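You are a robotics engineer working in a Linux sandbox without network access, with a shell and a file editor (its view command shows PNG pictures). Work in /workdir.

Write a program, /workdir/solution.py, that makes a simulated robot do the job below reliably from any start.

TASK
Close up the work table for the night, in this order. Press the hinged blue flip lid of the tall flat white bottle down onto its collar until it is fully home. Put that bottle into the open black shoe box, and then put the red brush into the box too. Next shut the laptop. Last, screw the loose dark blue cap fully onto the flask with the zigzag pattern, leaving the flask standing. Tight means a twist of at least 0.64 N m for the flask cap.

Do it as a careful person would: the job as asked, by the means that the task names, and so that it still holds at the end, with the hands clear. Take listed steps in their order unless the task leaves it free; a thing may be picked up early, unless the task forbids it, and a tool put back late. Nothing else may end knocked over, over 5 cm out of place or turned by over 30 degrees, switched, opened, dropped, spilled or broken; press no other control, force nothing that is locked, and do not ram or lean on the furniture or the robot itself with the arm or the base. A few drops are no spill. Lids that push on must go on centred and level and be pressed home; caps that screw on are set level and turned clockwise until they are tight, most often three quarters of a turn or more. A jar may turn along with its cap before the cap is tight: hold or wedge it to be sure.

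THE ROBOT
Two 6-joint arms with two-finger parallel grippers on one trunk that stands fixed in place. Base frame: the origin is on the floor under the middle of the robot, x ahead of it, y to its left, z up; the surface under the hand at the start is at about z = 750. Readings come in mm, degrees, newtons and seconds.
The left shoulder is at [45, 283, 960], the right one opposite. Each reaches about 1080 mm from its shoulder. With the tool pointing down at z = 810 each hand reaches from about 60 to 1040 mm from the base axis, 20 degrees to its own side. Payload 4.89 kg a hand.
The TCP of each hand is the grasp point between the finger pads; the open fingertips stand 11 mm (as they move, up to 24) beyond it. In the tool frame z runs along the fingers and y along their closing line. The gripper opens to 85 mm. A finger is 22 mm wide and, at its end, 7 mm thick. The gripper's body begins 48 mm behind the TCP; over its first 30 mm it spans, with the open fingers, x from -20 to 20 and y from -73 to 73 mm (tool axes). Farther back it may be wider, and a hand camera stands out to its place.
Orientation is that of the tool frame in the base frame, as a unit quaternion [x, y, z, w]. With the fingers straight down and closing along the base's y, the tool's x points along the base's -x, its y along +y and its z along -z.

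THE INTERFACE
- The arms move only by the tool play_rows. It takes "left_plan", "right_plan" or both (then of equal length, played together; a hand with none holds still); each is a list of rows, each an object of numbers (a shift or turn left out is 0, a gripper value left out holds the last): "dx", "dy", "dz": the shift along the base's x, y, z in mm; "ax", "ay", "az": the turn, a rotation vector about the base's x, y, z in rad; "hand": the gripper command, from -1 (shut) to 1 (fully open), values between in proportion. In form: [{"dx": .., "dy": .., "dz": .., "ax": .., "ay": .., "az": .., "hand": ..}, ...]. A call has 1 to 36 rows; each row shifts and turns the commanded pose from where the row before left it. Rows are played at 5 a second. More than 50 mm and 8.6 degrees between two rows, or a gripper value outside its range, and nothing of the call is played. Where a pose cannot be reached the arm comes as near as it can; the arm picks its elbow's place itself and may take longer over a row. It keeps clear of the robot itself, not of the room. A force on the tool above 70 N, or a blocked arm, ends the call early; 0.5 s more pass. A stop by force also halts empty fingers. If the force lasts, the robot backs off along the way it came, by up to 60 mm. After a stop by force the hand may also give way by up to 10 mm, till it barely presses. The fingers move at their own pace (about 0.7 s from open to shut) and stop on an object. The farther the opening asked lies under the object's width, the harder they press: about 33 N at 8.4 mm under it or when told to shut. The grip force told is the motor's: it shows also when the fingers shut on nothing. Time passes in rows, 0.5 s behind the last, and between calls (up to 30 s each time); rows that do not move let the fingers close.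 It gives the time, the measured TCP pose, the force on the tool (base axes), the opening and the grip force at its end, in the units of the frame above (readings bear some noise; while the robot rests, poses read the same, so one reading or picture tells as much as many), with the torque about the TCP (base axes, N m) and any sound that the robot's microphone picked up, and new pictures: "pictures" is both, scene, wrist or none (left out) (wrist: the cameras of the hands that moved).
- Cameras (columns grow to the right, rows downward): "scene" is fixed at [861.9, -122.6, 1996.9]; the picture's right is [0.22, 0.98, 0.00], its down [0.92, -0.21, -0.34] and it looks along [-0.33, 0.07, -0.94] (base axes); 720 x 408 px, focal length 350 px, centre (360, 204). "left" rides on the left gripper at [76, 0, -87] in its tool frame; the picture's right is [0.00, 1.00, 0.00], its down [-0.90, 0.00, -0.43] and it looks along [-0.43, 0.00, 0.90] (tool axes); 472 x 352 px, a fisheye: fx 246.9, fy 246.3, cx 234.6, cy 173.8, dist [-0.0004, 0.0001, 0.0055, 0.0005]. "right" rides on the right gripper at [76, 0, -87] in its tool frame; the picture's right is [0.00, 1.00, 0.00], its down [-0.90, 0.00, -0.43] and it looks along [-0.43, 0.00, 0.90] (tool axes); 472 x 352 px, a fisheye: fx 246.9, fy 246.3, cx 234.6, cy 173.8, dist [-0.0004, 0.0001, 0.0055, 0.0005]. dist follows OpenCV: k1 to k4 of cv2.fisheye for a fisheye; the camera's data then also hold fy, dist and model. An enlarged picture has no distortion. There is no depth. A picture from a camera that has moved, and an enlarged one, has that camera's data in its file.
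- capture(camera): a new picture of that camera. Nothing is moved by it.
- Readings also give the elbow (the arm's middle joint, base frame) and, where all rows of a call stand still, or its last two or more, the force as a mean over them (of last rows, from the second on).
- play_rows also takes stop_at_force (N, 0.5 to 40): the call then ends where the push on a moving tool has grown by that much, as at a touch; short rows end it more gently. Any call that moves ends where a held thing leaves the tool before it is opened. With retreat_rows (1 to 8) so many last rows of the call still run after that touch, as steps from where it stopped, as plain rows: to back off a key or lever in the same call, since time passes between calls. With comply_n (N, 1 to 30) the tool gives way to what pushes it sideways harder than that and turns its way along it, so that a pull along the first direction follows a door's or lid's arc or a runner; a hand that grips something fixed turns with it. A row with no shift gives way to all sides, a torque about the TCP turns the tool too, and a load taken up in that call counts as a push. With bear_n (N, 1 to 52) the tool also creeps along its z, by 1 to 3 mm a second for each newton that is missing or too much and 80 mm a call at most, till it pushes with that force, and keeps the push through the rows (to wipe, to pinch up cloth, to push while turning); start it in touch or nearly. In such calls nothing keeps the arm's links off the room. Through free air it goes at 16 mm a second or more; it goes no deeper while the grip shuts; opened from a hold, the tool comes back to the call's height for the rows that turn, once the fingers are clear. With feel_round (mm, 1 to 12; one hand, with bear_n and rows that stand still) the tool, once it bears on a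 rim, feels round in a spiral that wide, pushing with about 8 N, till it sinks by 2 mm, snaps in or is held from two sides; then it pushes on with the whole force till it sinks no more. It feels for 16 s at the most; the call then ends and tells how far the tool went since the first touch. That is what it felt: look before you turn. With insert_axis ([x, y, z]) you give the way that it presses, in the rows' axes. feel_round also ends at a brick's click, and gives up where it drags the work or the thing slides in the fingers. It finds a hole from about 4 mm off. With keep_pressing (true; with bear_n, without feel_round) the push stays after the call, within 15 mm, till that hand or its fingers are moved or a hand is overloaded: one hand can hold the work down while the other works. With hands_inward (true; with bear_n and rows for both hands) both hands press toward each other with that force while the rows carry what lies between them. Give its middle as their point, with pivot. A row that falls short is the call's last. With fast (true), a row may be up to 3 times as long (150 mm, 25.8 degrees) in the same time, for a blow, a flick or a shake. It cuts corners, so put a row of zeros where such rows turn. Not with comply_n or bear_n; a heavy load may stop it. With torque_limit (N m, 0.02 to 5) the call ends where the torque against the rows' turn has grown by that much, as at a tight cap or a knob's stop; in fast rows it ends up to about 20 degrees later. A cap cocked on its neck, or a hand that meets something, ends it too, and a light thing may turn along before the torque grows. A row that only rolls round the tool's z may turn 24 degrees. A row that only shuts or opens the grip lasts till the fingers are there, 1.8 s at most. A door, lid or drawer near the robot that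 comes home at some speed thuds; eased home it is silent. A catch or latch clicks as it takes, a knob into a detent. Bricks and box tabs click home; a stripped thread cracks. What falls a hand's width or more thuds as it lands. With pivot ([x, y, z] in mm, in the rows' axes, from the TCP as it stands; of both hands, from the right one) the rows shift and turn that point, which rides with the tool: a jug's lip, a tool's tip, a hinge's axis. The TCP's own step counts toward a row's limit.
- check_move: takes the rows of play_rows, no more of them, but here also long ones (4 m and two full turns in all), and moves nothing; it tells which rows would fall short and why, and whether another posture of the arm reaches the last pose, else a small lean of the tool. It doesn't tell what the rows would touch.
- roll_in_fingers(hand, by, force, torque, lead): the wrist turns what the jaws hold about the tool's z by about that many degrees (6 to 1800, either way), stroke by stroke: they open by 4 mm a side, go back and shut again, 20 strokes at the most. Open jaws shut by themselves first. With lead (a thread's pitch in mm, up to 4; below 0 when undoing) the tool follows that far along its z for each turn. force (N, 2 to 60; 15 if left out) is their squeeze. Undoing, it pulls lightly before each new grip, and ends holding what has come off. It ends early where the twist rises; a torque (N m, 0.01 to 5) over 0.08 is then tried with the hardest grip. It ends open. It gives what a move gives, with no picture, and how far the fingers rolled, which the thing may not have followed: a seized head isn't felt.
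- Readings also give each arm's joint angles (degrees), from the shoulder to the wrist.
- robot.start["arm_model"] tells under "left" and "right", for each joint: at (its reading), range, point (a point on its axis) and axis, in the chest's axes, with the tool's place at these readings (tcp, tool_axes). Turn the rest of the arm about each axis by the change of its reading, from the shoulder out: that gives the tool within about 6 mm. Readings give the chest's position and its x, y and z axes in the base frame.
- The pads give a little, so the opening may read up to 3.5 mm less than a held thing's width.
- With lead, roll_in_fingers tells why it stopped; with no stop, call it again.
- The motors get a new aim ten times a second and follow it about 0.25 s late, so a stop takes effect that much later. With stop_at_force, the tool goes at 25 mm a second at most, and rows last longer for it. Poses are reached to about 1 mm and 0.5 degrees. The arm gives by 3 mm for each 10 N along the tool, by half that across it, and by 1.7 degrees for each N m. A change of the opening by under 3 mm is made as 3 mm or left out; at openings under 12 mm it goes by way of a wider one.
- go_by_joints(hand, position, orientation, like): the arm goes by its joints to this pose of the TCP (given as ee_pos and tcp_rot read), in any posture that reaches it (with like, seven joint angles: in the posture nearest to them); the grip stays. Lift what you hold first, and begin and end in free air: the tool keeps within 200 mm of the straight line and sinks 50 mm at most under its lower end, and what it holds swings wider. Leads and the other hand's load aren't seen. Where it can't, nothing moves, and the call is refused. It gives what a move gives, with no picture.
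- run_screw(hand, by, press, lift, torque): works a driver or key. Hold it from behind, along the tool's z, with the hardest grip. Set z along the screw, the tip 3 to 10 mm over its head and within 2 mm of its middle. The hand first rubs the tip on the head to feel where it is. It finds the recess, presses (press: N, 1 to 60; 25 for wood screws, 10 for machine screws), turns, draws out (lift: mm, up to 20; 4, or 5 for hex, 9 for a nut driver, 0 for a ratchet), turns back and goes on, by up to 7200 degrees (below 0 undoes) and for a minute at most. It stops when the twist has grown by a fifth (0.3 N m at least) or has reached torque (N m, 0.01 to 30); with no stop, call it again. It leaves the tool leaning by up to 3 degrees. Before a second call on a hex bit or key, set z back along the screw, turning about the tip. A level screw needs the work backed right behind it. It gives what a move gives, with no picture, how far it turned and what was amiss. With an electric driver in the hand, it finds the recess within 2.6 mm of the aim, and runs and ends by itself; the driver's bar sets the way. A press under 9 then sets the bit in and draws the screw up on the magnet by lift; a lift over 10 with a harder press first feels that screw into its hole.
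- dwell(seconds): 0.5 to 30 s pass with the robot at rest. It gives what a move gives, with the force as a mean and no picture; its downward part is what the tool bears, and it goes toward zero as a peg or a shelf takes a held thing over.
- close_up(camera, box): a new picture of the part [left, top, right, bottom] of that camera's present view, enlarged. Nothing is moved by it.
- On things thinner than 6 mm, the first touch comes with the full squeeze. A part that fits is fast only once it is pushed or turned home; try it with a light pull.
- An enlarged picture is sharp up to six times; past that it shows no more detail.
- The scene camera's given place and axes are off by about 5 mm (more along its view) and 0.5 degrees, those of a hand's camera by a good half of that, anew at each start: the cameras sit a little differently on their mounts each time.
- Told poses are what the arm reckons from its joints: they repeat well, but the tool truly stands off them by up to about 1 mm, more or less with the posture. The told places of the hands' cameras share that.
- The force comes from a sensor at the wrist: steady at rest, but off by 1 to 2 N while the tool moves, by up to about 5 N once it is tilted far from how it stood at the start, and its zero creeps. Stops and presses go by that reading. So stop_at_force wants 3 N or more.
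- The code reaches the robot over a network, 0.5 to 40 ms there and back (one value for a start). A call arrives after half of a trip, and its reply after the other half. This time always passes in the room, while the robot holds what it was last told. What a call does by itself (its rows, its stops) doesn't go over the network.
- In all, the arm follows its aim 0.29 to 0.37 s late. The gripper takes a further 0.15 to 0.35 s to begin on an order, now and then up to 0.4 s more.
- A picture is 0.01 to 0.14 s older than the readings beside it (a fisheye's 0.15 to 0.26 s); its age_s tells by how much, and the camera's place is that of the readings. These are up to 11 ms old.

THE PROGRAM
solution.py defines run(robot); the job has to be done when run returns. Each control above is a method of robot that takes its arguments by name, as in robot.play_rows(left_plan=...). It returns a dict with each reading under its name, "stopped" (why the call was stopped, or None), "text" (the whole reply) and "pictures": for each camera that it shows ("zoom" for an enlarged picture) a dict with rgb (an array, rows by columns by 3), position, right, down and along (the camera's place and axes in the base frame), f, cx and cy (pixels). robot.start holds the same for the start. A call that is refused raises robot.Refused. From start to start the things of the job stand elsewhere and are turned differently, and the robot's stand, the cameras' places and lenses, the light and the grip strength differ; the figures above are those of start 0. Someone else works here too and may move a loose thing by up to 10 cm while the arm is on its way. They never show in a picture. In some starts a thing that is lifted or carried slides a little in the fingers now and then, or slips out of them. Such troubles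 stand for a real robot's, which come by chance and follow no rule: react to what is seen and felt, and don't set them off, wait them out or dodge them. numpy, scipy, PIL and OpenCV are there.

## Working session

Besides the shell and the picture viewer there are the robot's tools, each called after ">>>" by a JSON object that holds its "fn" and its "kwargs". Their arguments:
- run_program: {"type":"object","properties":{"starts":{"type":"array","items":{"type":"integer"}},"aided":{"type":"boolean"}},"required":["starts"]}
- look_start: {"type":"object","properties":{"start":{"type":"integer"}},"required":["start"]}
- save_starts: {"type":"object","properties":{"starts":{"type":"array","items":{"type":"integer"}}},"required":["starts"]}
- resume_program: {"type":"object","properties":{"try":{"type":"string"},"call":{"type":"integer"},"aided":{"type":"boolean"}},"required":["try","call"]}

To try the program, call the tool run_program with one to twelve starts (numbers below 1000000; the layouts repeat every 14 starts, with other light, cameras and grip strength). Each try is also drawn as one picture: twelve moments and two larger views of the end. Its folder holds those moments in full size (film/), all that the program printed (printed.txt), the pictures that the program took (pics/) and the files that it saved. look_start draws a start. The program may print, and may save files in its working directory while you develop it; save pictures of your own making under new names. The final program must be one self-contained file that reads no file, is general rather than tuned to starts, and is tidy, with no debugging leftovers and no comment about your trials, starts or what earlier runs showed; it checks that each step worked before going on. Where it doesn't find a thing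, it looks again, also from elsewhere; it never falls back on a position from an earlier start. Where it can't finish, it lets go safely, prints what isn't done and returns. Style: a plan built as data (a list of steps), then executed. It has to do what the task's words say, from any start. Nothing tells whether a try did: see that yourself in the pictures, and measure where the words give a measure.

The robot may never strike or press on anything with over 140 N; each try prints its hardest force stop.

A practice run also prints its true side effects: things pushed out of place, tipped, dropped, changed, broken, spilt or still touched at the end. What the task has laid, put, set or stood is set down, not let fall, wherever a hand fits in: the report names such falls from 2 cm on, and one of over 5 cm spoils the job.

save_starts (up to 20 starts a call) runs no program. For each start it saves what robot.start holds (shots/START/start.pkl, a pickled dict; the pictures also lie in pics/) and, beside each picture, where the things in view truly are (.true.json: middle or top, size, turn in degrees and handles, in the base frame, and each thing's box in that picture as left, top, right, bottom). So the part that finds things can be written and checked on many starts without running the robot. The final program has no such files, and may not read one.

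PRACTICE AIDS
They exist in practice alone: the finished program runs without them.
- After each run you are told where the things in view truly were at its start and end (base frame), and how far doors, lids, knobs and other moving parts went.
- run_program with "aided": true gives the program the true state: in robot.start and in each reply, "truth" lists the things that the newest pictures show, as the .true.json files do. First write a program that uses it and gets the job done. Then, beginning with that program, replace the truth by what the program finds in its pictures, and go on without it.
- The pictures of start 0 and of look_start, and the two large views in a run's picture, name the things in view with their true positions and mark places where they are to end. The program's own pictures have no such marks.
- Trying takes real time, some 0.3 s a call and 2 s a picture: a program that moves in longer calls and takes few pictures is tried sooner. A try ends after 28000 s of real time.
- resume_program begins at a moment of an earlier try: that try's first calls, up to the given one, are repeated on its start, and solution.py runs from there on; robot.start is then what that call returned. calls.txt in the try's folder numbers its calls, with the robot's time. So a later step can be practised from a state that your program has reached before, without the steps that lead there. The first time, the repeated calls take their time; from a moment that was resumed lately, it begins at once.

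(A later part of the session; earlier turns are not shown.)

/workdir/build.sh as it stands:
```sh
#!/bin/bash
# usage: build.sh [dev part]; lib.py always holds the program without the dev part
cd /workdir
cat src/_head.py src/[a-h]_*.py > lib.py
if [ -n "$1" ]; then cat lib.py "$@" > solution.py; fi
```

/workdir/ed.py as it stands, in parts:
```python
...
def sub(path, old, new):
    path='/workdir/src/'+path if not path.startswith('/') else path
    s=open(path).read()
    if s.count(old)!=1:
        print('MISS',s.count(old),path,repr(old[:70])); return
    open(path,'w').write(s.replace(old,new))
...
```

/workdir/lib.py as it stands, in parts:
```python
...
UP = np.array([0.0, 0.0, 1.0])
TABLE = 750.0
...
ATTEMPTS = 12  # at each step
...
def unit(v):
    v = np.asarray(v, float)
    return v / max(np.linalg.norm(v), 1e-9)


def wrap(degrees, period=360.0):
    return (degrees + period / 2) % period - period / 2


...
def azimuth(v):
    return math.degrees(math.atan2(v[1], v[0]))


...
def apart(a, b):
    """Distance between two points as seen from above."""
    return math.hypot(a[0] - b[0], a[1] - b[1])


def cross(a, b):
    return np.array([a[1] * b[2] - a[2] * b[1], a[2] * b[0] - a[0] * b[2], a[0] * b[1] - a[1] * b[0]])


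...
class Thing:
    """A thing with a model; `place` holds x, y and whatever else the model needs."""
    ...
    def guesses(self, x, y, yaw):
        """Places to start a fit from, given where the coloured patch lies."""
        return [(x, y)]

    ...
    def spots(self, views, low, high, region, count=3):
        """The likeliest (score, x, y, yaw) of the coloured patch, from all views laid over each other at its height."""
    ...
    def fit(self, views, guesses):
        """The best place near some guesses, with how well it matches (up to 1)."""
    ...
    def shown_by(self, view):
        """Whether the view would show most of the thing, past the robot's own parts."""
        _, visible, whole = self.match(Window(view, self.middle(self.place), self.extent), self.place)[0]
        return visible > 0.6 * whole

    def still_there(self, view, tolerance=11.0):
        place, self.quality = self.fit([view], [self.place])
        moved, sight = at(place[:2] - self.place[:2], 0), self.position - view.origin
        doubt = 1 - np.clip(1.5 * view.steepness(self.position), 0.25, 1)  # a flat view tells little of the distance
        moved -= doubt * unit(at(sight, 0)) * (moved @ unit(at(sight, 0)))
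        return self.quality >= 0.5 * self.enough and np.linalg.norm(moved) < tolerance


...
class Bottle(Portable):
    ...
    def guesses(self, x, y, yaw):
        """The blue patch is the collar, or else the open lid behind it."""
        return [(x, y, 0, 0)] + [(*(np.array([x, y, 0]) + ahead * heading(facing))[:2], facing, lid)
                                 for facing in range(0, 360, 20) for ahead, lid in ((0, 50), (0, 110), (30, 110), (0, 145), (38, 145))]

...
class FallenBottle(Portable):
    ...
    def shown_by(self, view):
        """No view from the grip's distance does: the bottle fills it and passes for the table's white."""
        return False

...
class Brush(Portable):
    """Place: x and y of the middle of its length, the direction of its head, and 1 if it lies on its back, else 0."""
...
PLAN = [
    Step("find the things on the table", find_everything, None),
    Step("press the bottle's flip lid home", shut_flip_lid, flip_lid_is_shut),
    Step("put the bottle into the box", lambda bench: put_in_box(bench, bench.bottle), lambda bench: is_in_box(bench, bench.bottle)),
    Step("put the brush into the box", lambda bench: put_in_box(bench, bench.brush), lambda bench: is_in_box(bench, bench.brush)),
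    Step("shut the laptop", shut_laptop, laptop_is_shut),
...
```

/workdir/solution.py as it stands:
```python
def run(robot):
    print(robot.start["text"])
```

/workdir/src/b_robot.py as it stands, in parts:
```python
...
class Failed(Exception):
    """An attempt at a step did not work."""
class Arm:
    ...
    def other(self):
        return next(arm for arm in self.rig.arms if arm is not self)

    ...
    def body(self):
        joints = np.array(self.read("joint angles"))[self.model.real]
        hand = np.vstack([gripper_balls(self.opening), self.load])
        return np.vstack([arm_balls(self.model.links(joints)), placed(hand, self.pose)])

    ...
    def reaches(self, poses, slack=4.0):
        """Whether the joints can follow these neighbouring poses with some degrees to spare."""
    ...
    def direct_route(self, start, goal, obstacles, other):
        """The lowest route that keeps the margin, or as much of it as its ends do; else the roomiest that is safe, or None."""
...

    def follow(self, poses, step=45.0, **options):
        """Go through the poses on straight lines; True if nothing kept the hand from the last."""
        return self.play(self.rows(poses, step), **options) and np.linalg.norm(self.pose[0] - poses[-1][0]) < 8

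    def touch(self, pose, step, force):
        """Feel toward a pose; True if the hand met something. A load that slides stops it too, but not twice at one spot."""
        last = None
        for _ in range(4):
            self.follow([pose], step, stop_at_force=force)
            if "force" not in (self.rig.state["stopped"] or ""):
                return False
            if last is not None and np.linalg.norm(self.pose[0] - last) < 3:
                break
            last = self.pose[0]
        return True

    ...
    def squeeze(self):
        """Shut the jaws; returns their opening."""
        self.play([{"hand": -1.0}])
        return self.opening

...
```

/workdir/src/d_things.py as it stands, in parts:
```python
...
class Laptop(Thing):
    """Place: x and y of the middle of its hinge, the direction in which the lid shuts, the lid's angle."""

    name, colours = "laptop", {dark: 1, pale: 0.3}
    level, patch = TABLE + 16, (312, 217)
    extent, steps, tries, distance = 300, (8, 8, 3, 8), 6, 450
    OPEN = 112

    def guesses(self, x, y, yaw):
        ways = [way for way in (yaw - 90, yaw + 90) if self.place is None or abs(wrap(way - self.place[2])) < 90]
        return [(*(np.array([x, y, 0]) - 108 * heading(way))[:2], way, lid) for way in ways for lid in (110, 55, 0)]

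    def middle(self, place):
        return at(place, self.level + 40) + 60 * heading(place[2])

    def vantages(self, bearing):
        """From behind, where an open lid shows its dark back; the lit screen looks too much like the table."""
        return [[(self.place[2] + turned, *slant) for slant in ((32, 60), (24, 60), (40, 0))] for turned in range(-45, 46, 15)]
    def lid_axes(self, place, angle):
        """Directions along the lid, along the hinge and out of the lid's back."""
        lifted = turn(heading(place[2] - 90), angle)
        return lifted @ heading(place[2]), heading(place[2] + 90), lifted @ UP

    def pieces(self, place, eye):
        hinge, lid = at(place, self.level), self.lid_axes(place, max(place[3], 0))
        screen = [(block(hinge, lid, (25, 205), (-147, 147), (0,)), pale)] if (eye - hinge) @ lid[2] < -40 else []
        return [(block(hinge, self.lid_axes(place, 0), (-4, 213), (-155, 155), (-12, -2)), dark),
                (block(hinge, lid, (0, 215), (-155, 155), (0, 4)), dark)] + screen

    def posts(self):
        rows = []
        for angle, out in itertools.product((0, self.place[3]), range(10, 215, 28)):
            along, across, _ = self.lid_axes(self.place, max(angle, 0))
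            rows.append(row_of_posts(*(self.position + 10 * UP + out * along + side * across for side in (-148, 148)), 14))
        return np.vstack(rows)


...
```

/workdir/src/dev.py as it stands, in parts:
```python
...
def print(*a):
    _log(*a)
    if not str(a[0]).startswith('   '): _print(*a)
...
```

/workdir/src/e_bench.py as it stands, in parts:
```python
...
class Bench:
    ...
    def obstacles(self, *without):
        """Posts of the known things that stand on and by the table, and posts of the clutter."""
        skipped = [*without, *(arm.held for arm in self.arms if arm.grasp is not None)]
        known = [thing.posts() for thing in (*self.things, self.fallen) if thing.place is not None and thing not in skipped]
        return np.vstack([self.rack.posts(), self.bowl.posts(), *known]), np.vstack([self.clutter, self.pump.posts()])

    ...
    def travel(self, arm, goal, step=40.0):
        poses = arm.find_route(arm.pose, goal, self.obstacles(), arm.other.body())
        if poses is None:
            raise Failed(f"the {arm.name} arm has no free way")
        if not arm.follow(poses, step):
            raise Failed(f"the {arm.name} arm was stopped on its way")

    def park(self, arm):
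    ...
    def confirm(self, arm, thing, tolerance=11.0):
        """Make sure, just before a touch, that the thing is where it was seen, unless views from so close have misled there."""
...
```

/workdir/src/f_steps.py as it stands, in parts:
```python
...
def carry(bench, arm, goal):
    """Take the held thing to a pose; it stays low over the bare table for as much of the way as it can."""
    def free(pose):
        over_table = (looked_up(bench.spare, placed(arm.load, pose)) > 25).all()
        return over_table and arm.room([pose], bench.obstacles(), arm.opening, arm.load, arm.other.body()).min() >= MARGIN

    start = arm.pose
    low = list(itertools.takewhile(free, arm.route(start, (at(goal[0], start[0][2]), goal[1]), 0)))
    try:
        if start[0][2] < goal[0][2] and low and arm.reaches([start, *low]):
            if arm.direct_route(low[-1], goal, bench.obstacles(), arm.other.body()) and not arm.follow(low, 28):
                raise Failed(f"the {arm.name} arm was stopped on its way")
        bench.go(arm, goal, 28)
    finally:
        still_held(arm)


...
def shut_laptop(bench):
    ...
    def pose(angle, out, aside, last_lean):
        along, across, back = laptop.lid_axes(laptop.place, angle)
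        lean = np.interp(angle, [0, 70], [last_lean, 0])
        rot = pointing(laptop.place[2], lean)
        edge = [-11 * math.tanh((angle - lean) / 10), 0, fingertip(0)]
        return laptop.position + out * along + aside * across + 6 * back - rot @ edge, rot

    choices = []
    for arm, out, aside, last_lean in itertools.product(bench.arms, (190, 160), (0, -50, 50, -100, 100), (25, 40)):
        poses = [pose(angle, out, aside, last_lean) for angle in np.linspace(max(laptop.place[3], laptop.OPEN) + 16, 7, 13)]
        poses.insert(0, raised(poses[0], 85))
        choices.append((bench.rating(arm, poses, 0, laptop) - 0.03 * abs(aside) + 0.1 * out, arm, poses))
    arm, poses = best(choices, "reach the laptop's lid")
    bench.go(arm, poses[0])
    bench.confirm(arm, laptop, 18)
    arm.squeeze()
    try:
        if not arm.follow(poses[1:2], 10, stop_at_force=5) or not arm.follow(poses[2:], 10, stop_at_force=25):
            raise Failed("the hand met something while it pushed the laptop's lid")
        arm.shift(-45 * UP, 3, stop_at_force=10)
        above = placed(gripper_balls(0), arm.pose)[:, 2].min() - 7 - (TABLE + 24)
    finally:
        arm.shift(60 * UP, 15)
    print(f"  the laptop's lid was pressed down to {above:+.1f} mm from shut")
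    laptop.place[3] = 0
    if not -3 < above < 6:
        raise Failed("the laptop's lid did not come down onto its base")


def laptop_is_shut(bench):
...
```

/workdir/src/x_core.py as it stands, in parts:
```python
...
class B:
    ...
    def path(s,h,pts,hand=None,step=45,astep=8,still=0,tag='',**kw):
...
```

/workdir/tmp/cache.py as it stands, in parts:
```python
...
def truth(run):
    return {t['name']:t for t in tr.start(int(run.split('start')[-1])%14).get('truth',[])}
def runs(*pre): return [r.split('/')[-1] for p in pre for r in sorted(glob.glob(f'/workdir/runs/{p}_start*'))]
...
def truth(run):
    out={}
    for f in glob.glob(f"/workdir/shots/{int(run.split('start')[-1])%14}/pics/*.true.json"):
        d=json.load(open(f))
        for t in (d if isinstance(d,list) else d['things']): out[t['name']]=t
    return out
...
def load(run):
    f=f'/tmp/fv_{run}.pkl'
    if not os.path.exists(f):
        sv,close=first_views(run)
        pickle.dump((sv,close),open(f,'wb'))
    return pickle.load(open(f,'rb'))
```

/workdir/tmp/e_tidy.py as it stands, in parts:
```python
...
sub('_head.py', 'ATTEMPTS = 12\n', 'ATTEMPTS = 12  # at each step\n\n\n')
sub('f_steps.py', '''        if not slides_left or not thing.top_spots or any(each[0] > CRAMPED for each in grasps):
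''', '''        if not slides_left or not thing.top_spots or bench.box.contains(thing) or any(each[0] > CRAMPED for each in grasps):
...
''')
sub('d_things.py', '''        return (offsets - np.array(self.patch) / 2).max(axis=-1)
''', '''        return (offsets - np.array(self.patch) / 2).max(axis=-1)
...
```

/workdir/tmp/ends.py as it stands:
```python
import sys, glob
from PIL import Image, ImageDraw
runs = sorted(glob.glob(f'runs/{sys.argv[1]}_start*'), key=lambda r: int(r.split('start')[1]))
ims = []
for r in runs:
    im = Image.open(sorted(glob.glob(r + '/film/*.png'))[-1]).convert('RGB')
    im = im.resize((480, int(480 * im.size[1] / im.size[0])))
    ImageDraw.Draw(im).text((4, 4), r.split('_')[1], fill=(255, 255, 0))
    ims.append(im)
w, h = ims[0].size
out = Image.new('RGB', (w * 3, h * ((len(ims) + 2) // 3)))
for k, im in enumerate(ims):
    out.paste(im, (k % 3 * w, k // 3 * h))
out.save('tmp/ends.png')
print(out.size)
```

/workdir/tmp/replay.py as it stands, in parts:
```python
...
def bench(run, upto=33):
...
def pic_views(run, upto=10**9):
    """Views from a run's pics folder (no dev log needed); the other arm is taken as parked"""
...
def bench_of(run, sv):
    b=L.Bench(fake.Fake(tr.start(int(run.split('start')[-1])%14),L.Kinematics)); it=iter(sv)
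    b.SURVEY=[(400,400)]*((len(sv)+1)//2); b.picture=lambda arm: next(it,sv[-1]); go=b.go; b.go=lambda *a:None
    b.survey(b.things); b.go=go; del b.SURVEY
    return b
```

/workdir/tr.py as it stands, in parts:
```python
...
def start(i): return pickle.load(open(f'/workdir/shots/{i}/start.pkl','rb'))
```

```bash
cd /workdir; cat src/g_cap.py src/_head.py
```

```text
# --------------------------------------------------------------------------- the flask's cap

def beside_mouth(bench, arm):
    """Poses half a turn round the flask from which the camera looks down into the mouth; there is room at the first and the last."""
    flask, choices = bench.flask, []
    for first in (-80, -105, -130, -55):
        yaws = arm.bearing(flask.position) + first + np.linspace(0, 180, 5)
        poses = [(flask.position + 70 * heading(yaw) + 70 * UP, pointing(yaw)) for yaw in yaws]
        room = min(bench.rating(arm, [pose, raised(pose, 60)], WIDEST, flask, bench.cap, other=arm.other.parked) for pose in poses[::4])
        choices.append((room - 0.4 * abs(first + 80), poses))
    return max(choices, key=lambda choice: choice[0])[1]


def stroke(arm, flask, height=25):
    """Poses on the cap through one clockwise stroke of the wrist."""
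    return [(flask.position + height * UP, pointing(arm.bearing(flask.position) + turned)) for turned in range(100, -121, -20)]


def rated_holds(bench, holder):
    """(rating, holder, pose) of the ways to hold the flask from the side, out of the way of the hand that turns."""
    flask, turner = bench.flask, holder.other
    turns, looks = stroke(turner, flask)[::2], beside_mouth(bench, turner)
    turning = min(bench.rating(turner, [pose, raised(pose, 60)], WIDEST, flask, bench.cap) for pose in turns + looks[::4])
    if turning == -math.inf:
        return []
    swept = np.vstack([turner.balls(pose, WIDEST) for pose in turns + looks if turner.reaches([pose])])
    over_cap = np.array([[*bench.cap.place, TABLE + 400, 90]])
    found = []
    for yaw, lean in itertools.product(range(0, 360, 10), (68, 60)):
        pose = backed((at(flask.place, TABLE + 110), pointing(yaw, lean)), 3)
        poses = [backed(pose, distance) for distance in np.linspace(0, flask.standoff, 4)]
        rating = bench.rating(holder, poses, WIDEST, flask, other=swept) + 0.3 * lean + turning
        if rating > -math.inf:
            rating += 0.3 * max(gap_to_posts(holder.balls(pose, WIDEST), over_cap), 0)
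        found.append((rating - 0.03 * apart(turner.model.base, bench.cap.place), holder, pose))
    return found


def hold_flask(bench, holder, pose):
    """Grip the flask while the other hand's camera watches it from above."""
    flask = bench.flask
    holder.open(WIDEST)
    bench.travel(holder, backed(pose, flask.standoff))
    grip(bench, holder, flask, pose, holder.other, bench.cap if bench.cap.floor > TABLE else flask)
    holder.holds(flask)


def release_flask(holder):
    holder.open(WIDEST)
    holder.follow([backed(holder.pose, holder.held.standoff)], 15)
    holder.holds(None)


def measure_mouth(bench, arm):
    """Look into the flask from two opposite sides; its true middle lies between the two sightings."""
    flask, sightings = bench.flask, []
    for pose in beside_mouth(bench, arm)[::4]:
        bench.go(arm, pose)
        sightings.append(flask.mouth(bench.close_up(arm, bench.picture(arm), flask.position, 55)))
        if sightings[-1] is None or apart(sightings[-1], flask.place) > 12:
            raise Failed("the flask's mouth cannot be seen clearly")
    flask.move_to(np.mean(sightings, axis=0)[:2])


def take_cap(bench, arm):
    """Grip the cap twice, a quarter turn apart if there is room, so that it lies centred between the fingers, and lift it."""
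    cap, choices = bench.cap, []
    for (_, grasp), quarter in itertools.product(cap.grasps(), (90, -90, 45, -45, 0)):
        poses = [composed(cap.frame(), (grasp[0], turn(UP, quarter * part) @ grasp[1])) for part in (1, 0.5, 0)]
        wrist = abs(wrap(azimuth(-poses[-1][1][:, 0]) - arm.bearing(cap.position) - 100))
        bonus = 0.5 * abs(quarter) - 0.03 * wrist
        choices.append((bonus + bench.rating(arm, [backed(poses[0], cap.standoff), *poses], WIDEST, cap), poses, grasp))
    poses, grasp = best(choices, "take the cap")
    bench.go(arm, backed(poses[0], cap.standoff))
    grip(bench, arm, cap, poses[0])
    arm.open(WIDEST)
    arm.follow(poses[1:])
    arm.squeeze()
    lift(bench, arm, cap, grasp)


def set_cap_on(bench, arm):
    """Lower the held cap onto the mouth."""
    flask = bench.flask
    carry(bench, arm, stroke(arm, flask, 62)[0])
    arm.follow(stroke(arm, flask, 48)[:1], 7)
    still_held(arm)
    arm.settle(stroke(arm, flask, 48)[0], 0.3)
    touched = arm.touch(stroke(arm, flask, 12)[0], 2, 5)
    still_held(arm)
    if not touched:
        raise Failed("the cap did not come down on the flask")
    arm.holds(None)
    bench.cap.rest_on(flask.place, flask.level)


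def wind(arm, cap, degrees, rows, **options):
    """Turn the gripped cap clockwise and count how far; True if nothing stopped the hand."""
    before = arm.pose[1][:, 0]
    free = arm.play([{"az": -math.radians(degrees / rows)}] * rows, **options)
    cap.turned += degrees / 2 + wrap(-angle_about(UP, before, arm.pose[1][:, 0]) - degrees / 2)
    return free


def regrip(bench, arm):
    """Open the jaws, swing the wrist back to the beginning of a stroke and grip the cap again."""
    poses = stroke(arm, bench.flask)
    arm.open(WIDEST)
    arm.follow(poses[int(np.argmax([np.trace(pose[1].T @ arm.pose[1]) for pose in poses]))::-1])
    zero = arm.twist()
    if not bench.cap.widths[0] <= arm.squeeze() <= bench.cap.widths[1]:
        raise Failed(f"the jaws shut to {arm.opening:.0f} mm, not on the cap")
    return zero


def tighten(arm, cap, zero, twist, degrees):
    """Turn the cap slowly by some degrees at most; True if it resisted with that twist."""
    wind(arm, cap, degrees, 30, torque_limit=max(twist - (arm.twist() - zero), 0.1))
    return "torque" in (arm.rig.state["stopped"] or "")


def turn_cap(bench, arm):
    """Run the cap down stroke by stroke until it resists, then tighten it; returns the highest twist that it met."""
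    cap, met = bench.cap, 0.0
    for _ in range(5):
        free = wind(arm, cap, 220, 36, bear_n=6, torque_limit=SEATED)
        zero = regrip(bench, arm)
        if not free:
            met = SEATED
            if any(tighten(arm, cap, zero, TIGHT, 18) for _ in range(3)):
                return SNUG if tighten(arm, cap, zero, SNUG, 10) else TIGHT
        if cap.turned > 600 and not met:
            break
    return met


def take_cap_off(bench, arm):
    """Turn a badly seated cap back and lift it off, unless it holds fast."""
    cap = bench.cap
    arm.open(WIDEST)
    arm.follow(stroke(arm, bench.flask))
    arm.squeeze()
    wind(arm, cap, -220, 36)
    if arm.shift(40 * UP, 4, stop_at_force=8):
        cap.rest_on(cap.place, TABLE)
        arm.holds(cap, (21.5 * UP, arm.pose[1]))


def find_cap(bench):
    """Look at the cap; one that was lost over the flask may have stayed on its mouth."""
    cap, flask = bench.cap, bench.flask
    if cap.lost and apart(cap.place, flask.place) < 30:
        cap.rest_on(flask.place, flask.level)
        views = bench.views_of(cap)
        if not views or not cap.find(views) or apart(cap.place, flask.place) > 15:
            cap.rest_on(flask.place, TABLE)
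    cap.lost = False
    bench.refine_clutter(cap, bench.look_at(cap))


def screw_cap_on(bench):
    """One hand holds the flask; the other sets the cap on and turns it tight."""
    flask, cap = bench.flask, bench.cap
    find_cap(bench)
    on_flask = cap.floor > TABLE
    if on_flask:
        flask.move_to(cap.place)
    else:
        bench.refine_clutter(flask, bench.look_at(flask))
    holder, pose = best([hold for arm in bench.arms for hold in rated_holds(bench, arm)], "hold the flask and turn the cap")
    arm, ways = holder.other, from_above(holder.other, cap)
    if not on_flask and rate_again(bench, cap, cap.place, ways) < 30:
        mover, grasp = best(rated_grasps(bench, cap), "take the cap")
        pick(bench, mover, cap, grasp)
        lay_down(bench, mover, ways)
        bench.look_at(cap)
    bench.go(arm, beside_mouth(bench, arm)[0])
    hold_flask(bench, holder, pose)
    if on_flask:
        bench.go(arm, stroke(arm, flask, 25 + cap.standoff)[0])
        grip(bench, arm, cap, stroke(arm, flask)[0])
    else:
        measure_mouth(bench, arm)
        if rate_again(bench, cap, cap.place, ways, holder.body()) < 30:  # the holding arm makes way while the cap is fetched
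            release_flask(holder)
        take_cap(bench, arm)
        set_cap_on(bench, arm)
    try:
        if holder.held is None:
            hold_flask(bench, holder, pose)
        twist = turn_cap(bench, arm)
        if not twist or cap.turned < 200:
            take_cap_off(bench, arm)
            raise Failed("the cap did not run onto its thread")
    finally:
        if arm.held is None:
            arm.open(WIDEST)
            arm.shift(60 * UP, 15)
    release_flask(holder)
    if twist < TIGHT:
        raise Failed("the cap is not tight")
    print(f"  the cap met a twist of {twist} N m after {cap.turned:.0f} degrees")


def cap_is_on(bench):
    bench.look_at(bench.cap)
    return bench.cap.floor > TABLE and apart(bench.cap.place, bench.flask.place) < 15
"""Close up the work table: bottle lid, bottle and brush into the box, laptop shut, cap onto the flask."""
import collections
import functools
import itertools
import math

import cv2
import numpy as np
from scipy import ndimage, optimize
from scipy.spatial.distance import cdist
from scipy.spatial.transform import Rotation

# Lengths are in mm, angles in degrees, forces in N, twists in N m. A pose is (position, matrix of the tool's axes).
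UP = np.array([0.0, 0.0, 1.0])
TABLE = 750.0
STAND_FRONT, STAND_TOP = 200.0, 800.0  # the robot's own stand
WORK_AREA = (230.0, -680.0), (1000.0, 600.0)
CELL = 6.0  # of the maps of the work area
WIDEST = 85.0  # opening of the jaws
MARGIN, FAR = 25.0, 45.0  # the gap wanted round the arms, and the gap beyond which more makes no difference
CRAMPED, ROOMY = -8.0, 48.0  # ratings of a hand's room
SEATED, TIGHT, SNUG = 0.3, 0.76, 0.92  # twists of the cap; the task asks for 0.64
ATTEMPTS = 12  # at each step
```

```bash
cd /workdir; cat > /tmp/e.py <<'EOF'
import sys; sys.path.insert(0,'.')
from ed import *
sub('d_things.py','''    OPEN = 112

''','''    OPEN = 112
    least = 95  # the lid's least angle until it has been pushed; from above it is hard to tell from a shut one

''')
sub('d_things.py','''way, lid) for way in ways for lid in (110, 55, 0)]
''','''way, lid) for way in ways for lid in (110, 55, 0) if lid >= self.least]

    def move_to(self, place):
        super().move_to([*place[:3], max(place[3], self.least)])
''')
sub('d_things.py','self.lid_axes(place, max(place[3], 0))','self.lid_axes(place, max(place[3], self.least))')
sub('d_things.py','self.lid_axes(self.place, max(angle, 0))','self.lid_axes(self.place, angle)')
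sub('f_steps.py','''    bench.confirm(arm, laptop, 18)
    arm.squeeze()
''','''    bench.confirm(arm, laptop, 18)
    arm.squeeze()
    laptop.least = 0
''')
sub('f_steps.py','''    laptop.place[3] = 0
    if not -3 < above < 6:
        raise Failed("the laptop's lid did not come down onto its base")
''','''    if not -3 < above < 6:
        raise Failed("the laptop's lid did not come down onto its base")
    laptop.place[3] = 0
''')
sub('e_bench.py','''        if not arm.follow(poses, step):
            raise Failed(f"the {arm.name} arm was stopped on its way")
''','''        self.traverse(arm, poses, step)

    def traverse(self, arm, poses, step):
        """Follow a route; if something unseen is in the way, go back and keep off that spot afterwards."""
        route = [arm.pose, *poses]
        if arm.follow(poses, step):
            return
        if arm.stopped_by("force") or arm.stopped_by("blocked"):
            self.clutter = np.vstack([self.clutter, [*(arm.pose[0] + 50 * UP), 70]])
            nearest = int(np.argmin([np.linalg.norm(position - arm.pose[0]) for position, _ in route]))
            arm.follow(route[:max(nearest, 1)][::-1], 15)
        raise Failed(f"the {arm.name} arm was stopped on its way")
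''')
sub('f_steps.py','''        if start[0][2] < goal[0][2] and low and arm.reaches([start, *low]):
            if arm.direct_route(low[-1], goal, bench.obstacles(), arm.other.body()) and not arm.follow(low, 28):
                raise Failed(f"the {arm.name} arm was stopped on its way")
''','''        if start[0][2] < goal[0][2] and low and arm.reaches([start, *low]):
            if arm.direct_route(low[-1], goal, bench.obstacles(), arm.other.body()):
                bench.traverse(arm, low, 28)
''')
sub('b_robot.py','''            if "force" not in (self.rig.state["stopped"] or ""):''','''            if not self.stopped_by("force"):''')
sub('b_robot.py','''    def follow(self, poses, step=45.0, **options):''','''    def stopped_by(self, cause):
        return cause in (self.rig.state["stopped"] or "")

    def follow(self, poses, step=45.0, **options):''')
sub('g_cap.py','''    return "torque" in (arm.rig.state["stopped"] or "")''','''    return arm.stopped_by("torque")''')
EOF
python3 /tmp/e.py; cat tmp/resume.py; cat > tmp/x_steps.py <<'EOF'
STEPS = [PLAN[3], PLAN[-1]]; ATTEMPTS = 4
_lp = Laptop.posts
def _noposts(self):
    p = _lp(self); return p[p[:, 2] < TABLE + 45]
Laptop.posts = _noposts
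EOF
./build.sh src/dev.py tmp/resume.py tmp/x_steps.py; sed -n 95,130p runs/061_start158/calls.txt | tr '\n' ';'
```

```text
# ---- dev: resume harness
import sys as _sys; _sys.path.insert(0, '/workdir')
import tr as _tr
_run2 = run
def run(robot):
    st = dict(_tr.start(0)); pics = st['pictures']; first = Rig.__init__
    st0 = dict(st); st.update(robot.start); st['pictures'] = pics
    def init(self, r):
        class R: start = st0
        first(self, R); self.robot = r; self.state.update({k: v for k, v in st.items() if k != 'pictures'})
        for a in self.arms:
            a.model = Kinematics(st0['arm_model'][a.name], np.array(st['chest position']))
    Rig.__init__ = init
    for t in _tr_truth(robot): _T[t['name']] = t
    PLAN[1:] = STEPS
    _run2(robot)
def _tr_truth(robot): return robot.start.get('truth', [])
95 165.1 s capture;96 167.7 s play_rows;97 168.9 s play_rows;98 171.8 s play_rows;99 175.9 s play_rows;100 183.0 s play_rows;101 185.0 s play_rows;102 186.0 s play_rows;103 187.3 s play_rows;104 189.6 s play_rows;105 193.2 s play_rows;106 194.7 s play_rows;107 195.8 s dwell;108 195.8 s capture;109 200.1 s play_rows;110 201.2 s dwell;111 201.2 s capture;112 205.5 s play_rows;113 206.6 s dwell;114 206.6 s capture;115 208.1 s play_rows;116 209.1 s dwell;117 209.2 s capture;118 213.5 s play_rows;119 214.5 s dwell;120 214.6 s capture;121 218.3 s play_rows;122 219.3 s dwell;123 219.4 s capture;124 222.2 s play_rows;125 223.2 s dwell;126 223.2 s capture;127 227.6 s play_rows;128 228.6 s dwell;129 228.6 s capture;130 232.9 s play_rows;
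```

>>> {"fn": "resume_program", "kwargs": {"try": "061_start158", "call": 117, "aided": true}}

```text
start 158: the program ran to its end; ended at 537 s after 171 calls; force stops 1, the hardest at 70 N; side effects: none; picture: runs/064_start158/film.png
truly, at the start (base frame, mm): cream cleaner flip lid middle [431.0, 109.0, 974.0], turned to 110.0 degrees (shut 0.0, open 150.0); cream cleaner middle [431.0, 79.0, 853.0], turned -1.0 degrees; shoe box middle [429.0, 289.0, 808.0], turned 103.0 degrees; red sole brush middle [676.0, 59.0, 770.0], turned 78.0 degrees; laptop lid middle [728.0, 318.0, 866.0], turned to 111.0 degrees (shut 0.0, open 111.0); zigzag-patterned flask middle [436.0, -89.0, 850.0], turned -26.0 degrees; foam cleaner pump middle [646.0, 127.0, 908.0], slid to -0.0 (shut 0.0, open 13.0); pump collar middle [650.0, 129.0, 823.0], turned -60.0 degrees; foam cleaner bottle middle [650.0, 129.0, 812.0], turned -60.0 degrees
truly, at the end (base frame, mm): cream cleaner flip lid middle [408.0, 385.0, 964.0], turned to -0.0 degrees (shut 0.0, open 150.0); cream cleaner middle [408.0, 385.0, 857.0], turned 15.0 degrees; shoe box middle [429.0, 289.0, 808.0], turned 103.0 degrees; red sole brush middle [439.0, 242.0, 774.0], turned -167.0 degrees; laptop lid middle [728.0, 318.0, 866.0], turned to 110.8 degrees (shut 0.0, open 111.0); zigzag-patterned flask middle [436.0, -89.0, 850.0], turned -26.0 degrees
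truly, parts that move: cream cleaner flip lid turns from 0 (shut) to 150 (open) degrees: 110 at the start, -0 to 110 on the way, -0 at the end; laptop lid turns from 0 (shut) to 111 (open) degrees: 111 at the start, 110.8 to 111 on the way, 110.8 at the end; foam cleaner pump slides from 0 (shut) to 13 (open) mm: -0 at the start, -0 to -0 on the way, -0 at the end; tongue of the black right trainer turns from 0 (shut) to 50 (open) degrees: -0 at the start, -0 to -0 on the way, -0 at the end; tongue of the black left trainer turns from 0 (shut) to 50 (open) degrees: -0 at the start, -0 to -0 on the way, -0 at the end; laptop esc key slides from 0 (shut) to 2 (open) mm: -0 at the start, -0 to -0 on the way, -0 at the end; laptop f one key slides from 0 (shut) to 2 (open) mm: -0 at the start, -0 to -0 on the way, -0 at the end; laptop grave key slides from 0 (shut) to 2 (open) mm: -0 at the start, -0 to -0 on the way, -0 at the end
1. find the things on the table
2. put the brush into the box
  the left arm was stopped on its way
3. take the hands clear
Done.
```

```bash
cd /workdir; ./build.sh; cat > tmp/b5.py <<'EOF'
import sys,time; sys.path.insert(0,'/workdir/tmp')
from cache import *
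log={}
_find=L.Thing.find
def find(self,views,region=None):
    low, high = L.WORK_AREA if region else (self.place[:2] - 170, self.place[:2] + 170)
    sp=self.spots(views, low, high, region)
    fits=[(score,*self.fit(views,self.guesses(*spot))) for score,*spot in sp]
    log[self.name]=fits
    _, place, self.quality = max(fits, key=lambda fit: fit[0] * fit[2], default=(0, None, 0.0))
    if self.quality >= self.enough: self.move_to(place)
    return self.quality >= self.enough
L.Thing.find=find
def true(run):
    T=truth(run); P=lambda n: np.array(T[n]['centre'],float); o={}
    o['bottle']=np.array([*P('cream cleaner')[:2],T['cream cleaner']['yaw']-90,110]); o['box']=np.array([*P('shoe box')[:2],T['shoe box']['yaw']])
    o['brush']=np.array([*P('red sole brush')[:2],T['red sole brush']['yaw']+90,0]); o['laptop']=np.array([*T['laptop lid']['pivot'][:2],L.azimuth(np.cross(L.UP,T['laptop lid']['axis'])),111])
    o['flask']=P('zigzag-patterned flask')[:2]
    if 'flask cap' in T: o['cap']=P('flask cap')[:2]
    o['pump']=np.array([*P('laptop lid')[:2]+[-78,-189],205]) 
    return o
rs=runs(*sys.argv[2:]); k=int(sys.argv[1])
for run in rs[k::2]:
    sv,_=load(run); b=bench_of(run,sv); T=true(run); out=[]
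    for t in (*b.things,b.pump):
        fits=sorted(log[t.name],key=lambda f:-f[0]*f[2])
        if t.place is None: out.append(f'{t.name} NONE'); continue
        rival=max([f[0]*f[2] for f in fits[1:] if L.apart(f[1],t.place)>25],default=0)/(fits[0][0]*fits[0][2])
        e=t.place-T.get(t.name,t.place)
        if len(e)>2: e[2]=L.wrap(e[2],180 if t.name=='box' else 360)
        bad=np.hypot(*e[:2])>14 or (len(e)>2 and abs(e[2])>(25 if t.name=='pump' else 9)) or (len(e)>3 and abs(e[3])>(0.5 if t.name=='brush' else 14)) or rival>0.6 or t.quality<t.enough+0.15
        if bad: out.append(f'{t.name} err {e} q{t.quality:.2f} rival {rival:.2f}')
    print(run,'bowl',b.bowl.middle is not None,'rack',b.rack.foot.round(),out,flush=True)
EOF
export OMP_NUM_THREADS=1 OPENBLAS_NUM_THREADS=1; for k in 0 1; do nohup python3 tmp/b5.py $k 061 057 056 052 046 > /tmp/s$k.txt 2>&1 & done; python3 tmp/ends.py 061
```

```text
(1440, 1200)
```

View /workdir/tmp/ends.png

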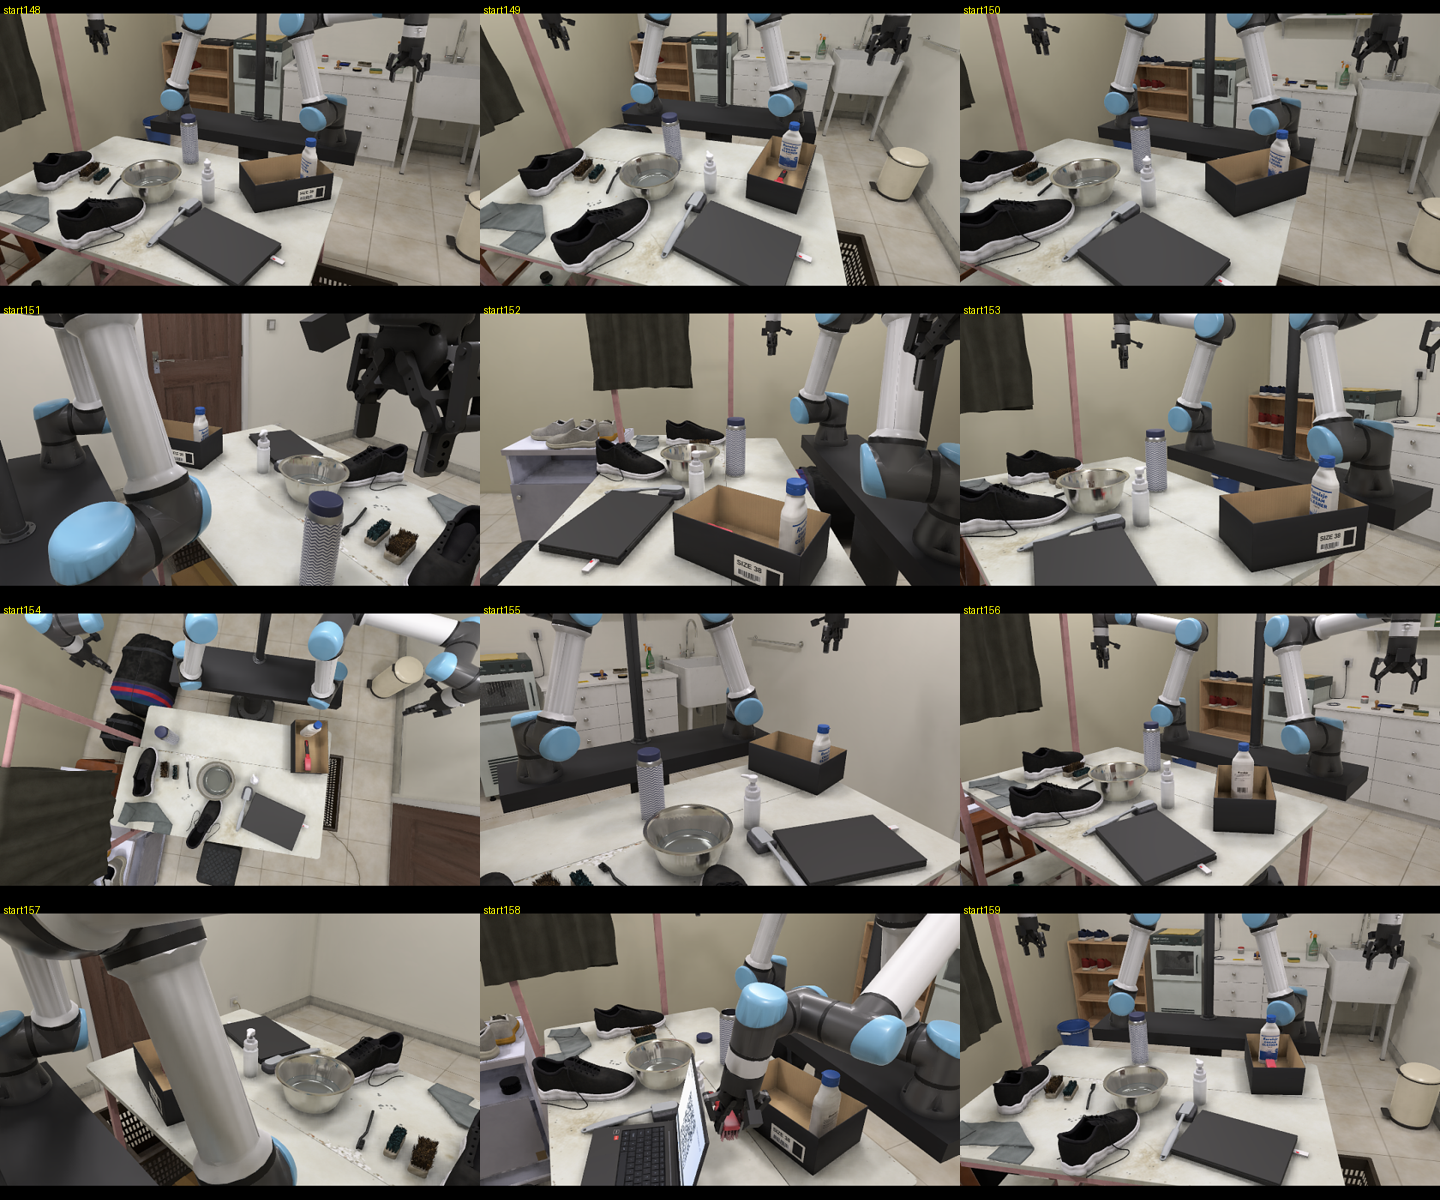

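```bash
sleep 520; cat /tmp/s0.txt /tmp/s1.txt | sort | cut -c1-260
```

```text
052_start112 bowl True rack [ 566. -700.  750.] []
052_start113 bowl True rack [ 524. -694.  750.] []
052_start114 bowl True rack [ 514. -702.  750.] []
052_start115 bowl True rack [ 522. -700.  750.] []
056_start124 bowl True rack [ 520. -701.  750.] []
056_start125 bowl True rack [ 566. -699.  750.] []
056_start126 bowl True rack [ 572. -703.  750.] []
056_start127 bowl True rack [ 511. -689.  750.] []
056_start128 bowl True rack [ 516. -693.  750.] []
056_start129 bowl True rack [ 514. -698.  750.] []
056_start130 bowl True rack [ 518. -651.  750.] []
056_start131 bowl True rack [ 518. -692.  750.] []
056_start132 bowl True rack [ 518. -738.  750.] []
056_start133 bowl True rack [ 518. -689.  750.] []
056_start134 bowl True rack [ 565. -697.  750.] []
056_start135 bowl True rack [ 519. -647.  750.] []
057_start136 bowl True rack [ 519. -705.  750.] []
057_start137 bowl True rack [ 567. -750.  750.] []
057_start138 bowl True rack [ 517. -697.  750.] []
057_start139 bowl True rack [ 566. -695.  750.] []
057_start140 bowl True rack [ 566. -699.  750.] []
057_start141 bowl True rack [ 513. -701.  750.] []
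057_start142 bowl True rack [ 515. -698.  750.] []
057_start143 bowl True rack [ 514. -692.  750.] []
057_start144 bowl True rack [ 517. -657.  750.] []
057_start145 bowl True rack [ 518. -700.  750.] []
057_start146 bowl True rack [ 520. -736.  750.] []
057_start147 bowl True rack [ 518. -690.  750.] []
061_start148 bowl True rack [ 568. -699.  750.] []
061_start149 bowl True rack [ 522. -645.  750.] []
061_start150 bowl True rack [ 514. -701.  750.] []
061_start151 bowl True rack [ 577. -751.  750.] []
061_start152 bowl True rack [ 519. -697.  750.] []
061_start153 bowl True rack [ 571. -697.  750.] []
061_start154 bowl True rack [ 566. -700.  750.] []
061_start155 bowl True rack [ 519. -690.  750.] []
061_start156 bowl True rack [ 520. -701.  750.] []
061_start157 bowl True rack [ 517. -695.  750.] []
061_start158 bowl True rack [ 516. -651.  750.] ['bottle err [ 2.7  1.3 11.1 -0.2] q0.71 rival 0.00']
061_start159 bowl True rack [ 513. -691.  750.] []
Still running in the background as job /tmp/bash_jobs.1000/f3058809e5b7 (pid 14749).
```

```bash
cd /workdir; cat > tmp/b6.py <<'EOF'
import sys,time; sys.path.insert(0,'/workdir/tmp')
from cache import *
for run in sys.argv[1:]:
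    T=truth(run); c=T['red sole brush']['centre']; vs=[v for v in pic_views(run,420) if v.n>130]
    br=L.Brush(); br.place=np.array([c[0],c[1],T['red sole brush']['yaw']+90,0.]); p0=br.place.copy(); k=0
    for v in vs:
        d=np.linalg.norm(v.origin-br.position)
        if d<460 and L.unit(br.position-v.origin)@v.axes[2]>0.85:
            br.place=p0.copy(); ok=br.find([v]); q=br.quality; pl=br.place.copy(); br.place=p0.copy(); s=br.shown_by(v); st=br.still_there(v)
            print(run,v.n,round(d),ok,round(q,2),pl-p0,'shown',s,'still',st,round(br.quality,2)); k+=1
            if k>11: break
EOF
OMP_NUM_THREADS=1 timeout 500 python3 tmp/b6.py 061_start148 061_start149 061_start156; cat /tmp/s0.txt /tmp/s1.txt | sort | grep -v '\[\]$' | cut -c1-260; cat /tmp/s?.txt | wc -l
```

```text
Still running in the background as job /tmp/bash_jobs.1000/ff191b30a58f (pid 14779).
```

```bash
cat /tmp/bash_jobs.1000/ff191b30a58f/stdout /tmp/bash_jobs.1000/ff191b30a58f/stderr; uptime
```

```text
061_start158 bowl True rack [ 516. -651.  750.] ['bottle err [ 2.7  1.3 11.1 -0.2] q0.71 rival 0.00']
40
 04:58:38 up 12:11,  0 users,  load average: 5.00, 5.12, 4.58
```

```bash
ps aux --sort=-%cpu | head -8 | cut -c1-200; free -m; df -h /tmp /workdir | cat; du -sh /tmp/fv_* | tail -2; tail -3 /tmp/s0.txt
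```

```text
USER       PID %CPU %MEM    VSZ   RSS TTY      STAT START   TIME COMMAND
agent    14825 15.5  0.0   7112  2348 ?        R    05:04   0:16 ps aux --sort=-%cpu
root        50  5.5  0.0      0     0 ?        R    Dec27  41:11 [kswapd0]
agent    14826  1.0  0.0   7696   396 ?        S    05:04   0:01 head -8
agent    14827  0.8  0.0   7696   392 ?        S    05:04   0:00 cut -c1-200
               total        used        free      shared  buff/cache   available
Mem:            3984        3899          85          13          49          85
Swap:              0           0           0
Filesystem      Size  Used Avail Use% Mounted on
/dev/vda        252G   15G   68G  18% /
/dev/vda        252G   15G   68G  18% /
44M	/tmp/fv_061_start158.pkl
44M	/tmp/fv_061_start159.pkl
056_start134 bowl True rack [ 565. -697.  750.] []
052_start112 bowl True rack [ 566. -700.  750.] []
052_start114 bowl True rack [ 514. -702.  750.] []
```

```bash
pkill -f b5.py; sleep 2; cd /workdir; sed -i 's/^    sv,_=load(run); b=bench_of(run,sv); T=true(run); out=\[\]/    import gc; gc.collect(); sv,_=load(run); b=bench_of(run,sv); T=true(run); out=[]/' tmp/b5.py; export OMP_NUM_THREADS=1 OPENBLAS_NUM_THREADS=1; (timeout 400 python3 tmp/b5.py 0 052 046 > /tmp/s2.txt 2>&1 &); timeout 300 python3 tmp/b6.py 061_start148 061_start149 061_start156
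```

```text
061_start148 169 340 True 0.93 [-0.  -1.6  0.2  0. ] shown True still True 0.93
061_start148 173 339 True 0.9 [ 0.6 -2.1 -0.5  0. ] shown True still True 0.88
061_start148 176 341 True 0.92 [ 1.  -2.5  0.1  0. ] shown True still True 0.9
061_start148 181 258 True 0.66 [-1.6 -1.5  0.2  0. ] shown True still True 0.97
061_start148 184 233 True 0.89 [-73.5  -0.8   0.6   0. ] shown True still False 0.95
061_start148 199 350 True 0.89 [-72.2  -1.5   1.1   0. ] shown True still False 0.91
061_start148 203 362 True 0.9 [-71.6  -1.9   0.5   0. ] shown True still False 0.92
061_start148 206 332 True 0.93 [-72.4  -2.1   0.3   0. ] shown True still False 0.93
061_start148 211 281 True 0.88 [-72.8  -1.6   0.5   0. ] shown True still False 0.94
061_start148 214 261 True 0.85 [-72.2  -1.1   1.    0. ] shown True still False 0.91
061_start149 162 340 True 0.92 [0.3 2.7 0.2 0. ] shown True still True 0.93
061_start149 165 340 True 0.86 [-1.5 -0.5  0.2  0. ] shown True still True 0.86
061_start149 169 339 True 0.88 [ 1.5 -1.1  0.7  0. ] shown True still True 0.9
061_start149 174 258 True 0.73 [-2.  -1.2 -0.   0. ] shown True still True 0.96
061_start149 177 233 True 0.81 [-52.   -3.    0.3   0. ] shown True still False 0.92
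061_start149 193 345 True 0.89 [-48.   -3.6   0.9   0. ] shown True still False 0.89
061_start149 196 353 True 0.84 [-52.2  -2.7   0.5   0. ] shown True still False 0.87
061_start149 199 333 True 0.9 [-49.8   0.6   0.2   0. ] shown True still False 0.91
061_start156 164 341 True 0.9 [ 1.5 -3.6  0.7  0. ] shown True still True 0.9
061_start156 167 339 True 0.88 [5.6 1.  1.  0. ] shown True still True 0.89
061_start156 171 339 True 0.89 [-0.2  1.4  1.1  0. ] shown True still True 0.89
061_start156 176 256 True 0.84 [2.2 1.  0.1 0. ] shown True still True 0.77
061_start156 179 231 True 0.92 [1.  2.  0.8 0. ] shown True still True 0.93
061_start156 182 207 True 0.81 [0.3 1.7 0.4 0. ] shown True still True 0.83
061_start156 185 187 True 0.63 [-0.9  0.4 -0.6  0. ] shown True still True 0.64
061_start156 204 440 False 0.0 [0. 0. 0. 0.] shown True still False -0.01
061_start156 240 441 True 0.85 [-157.8   14.3   -0.1    0. ] shown True still False -0.73
061_start156 247 378 True 0.83 [-159.5   17.5   -0.7    0. ] shown True still False -0.7
061_start156 251 403 True 0.63 [-151.2   14.     1.     1. ] shown True still False -1.0
061_start156 284 391 True 0.85 [-176.8    2.5  134.7    0. ] shown True still False -1.0
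```

```bash
cd /workdir; ./build.sh; python3 tmp/unused.py | tail -2; cp lib.py solution.py; cp lib.py tmp/v065.py
```

```text
146 2061
undefined set()
```

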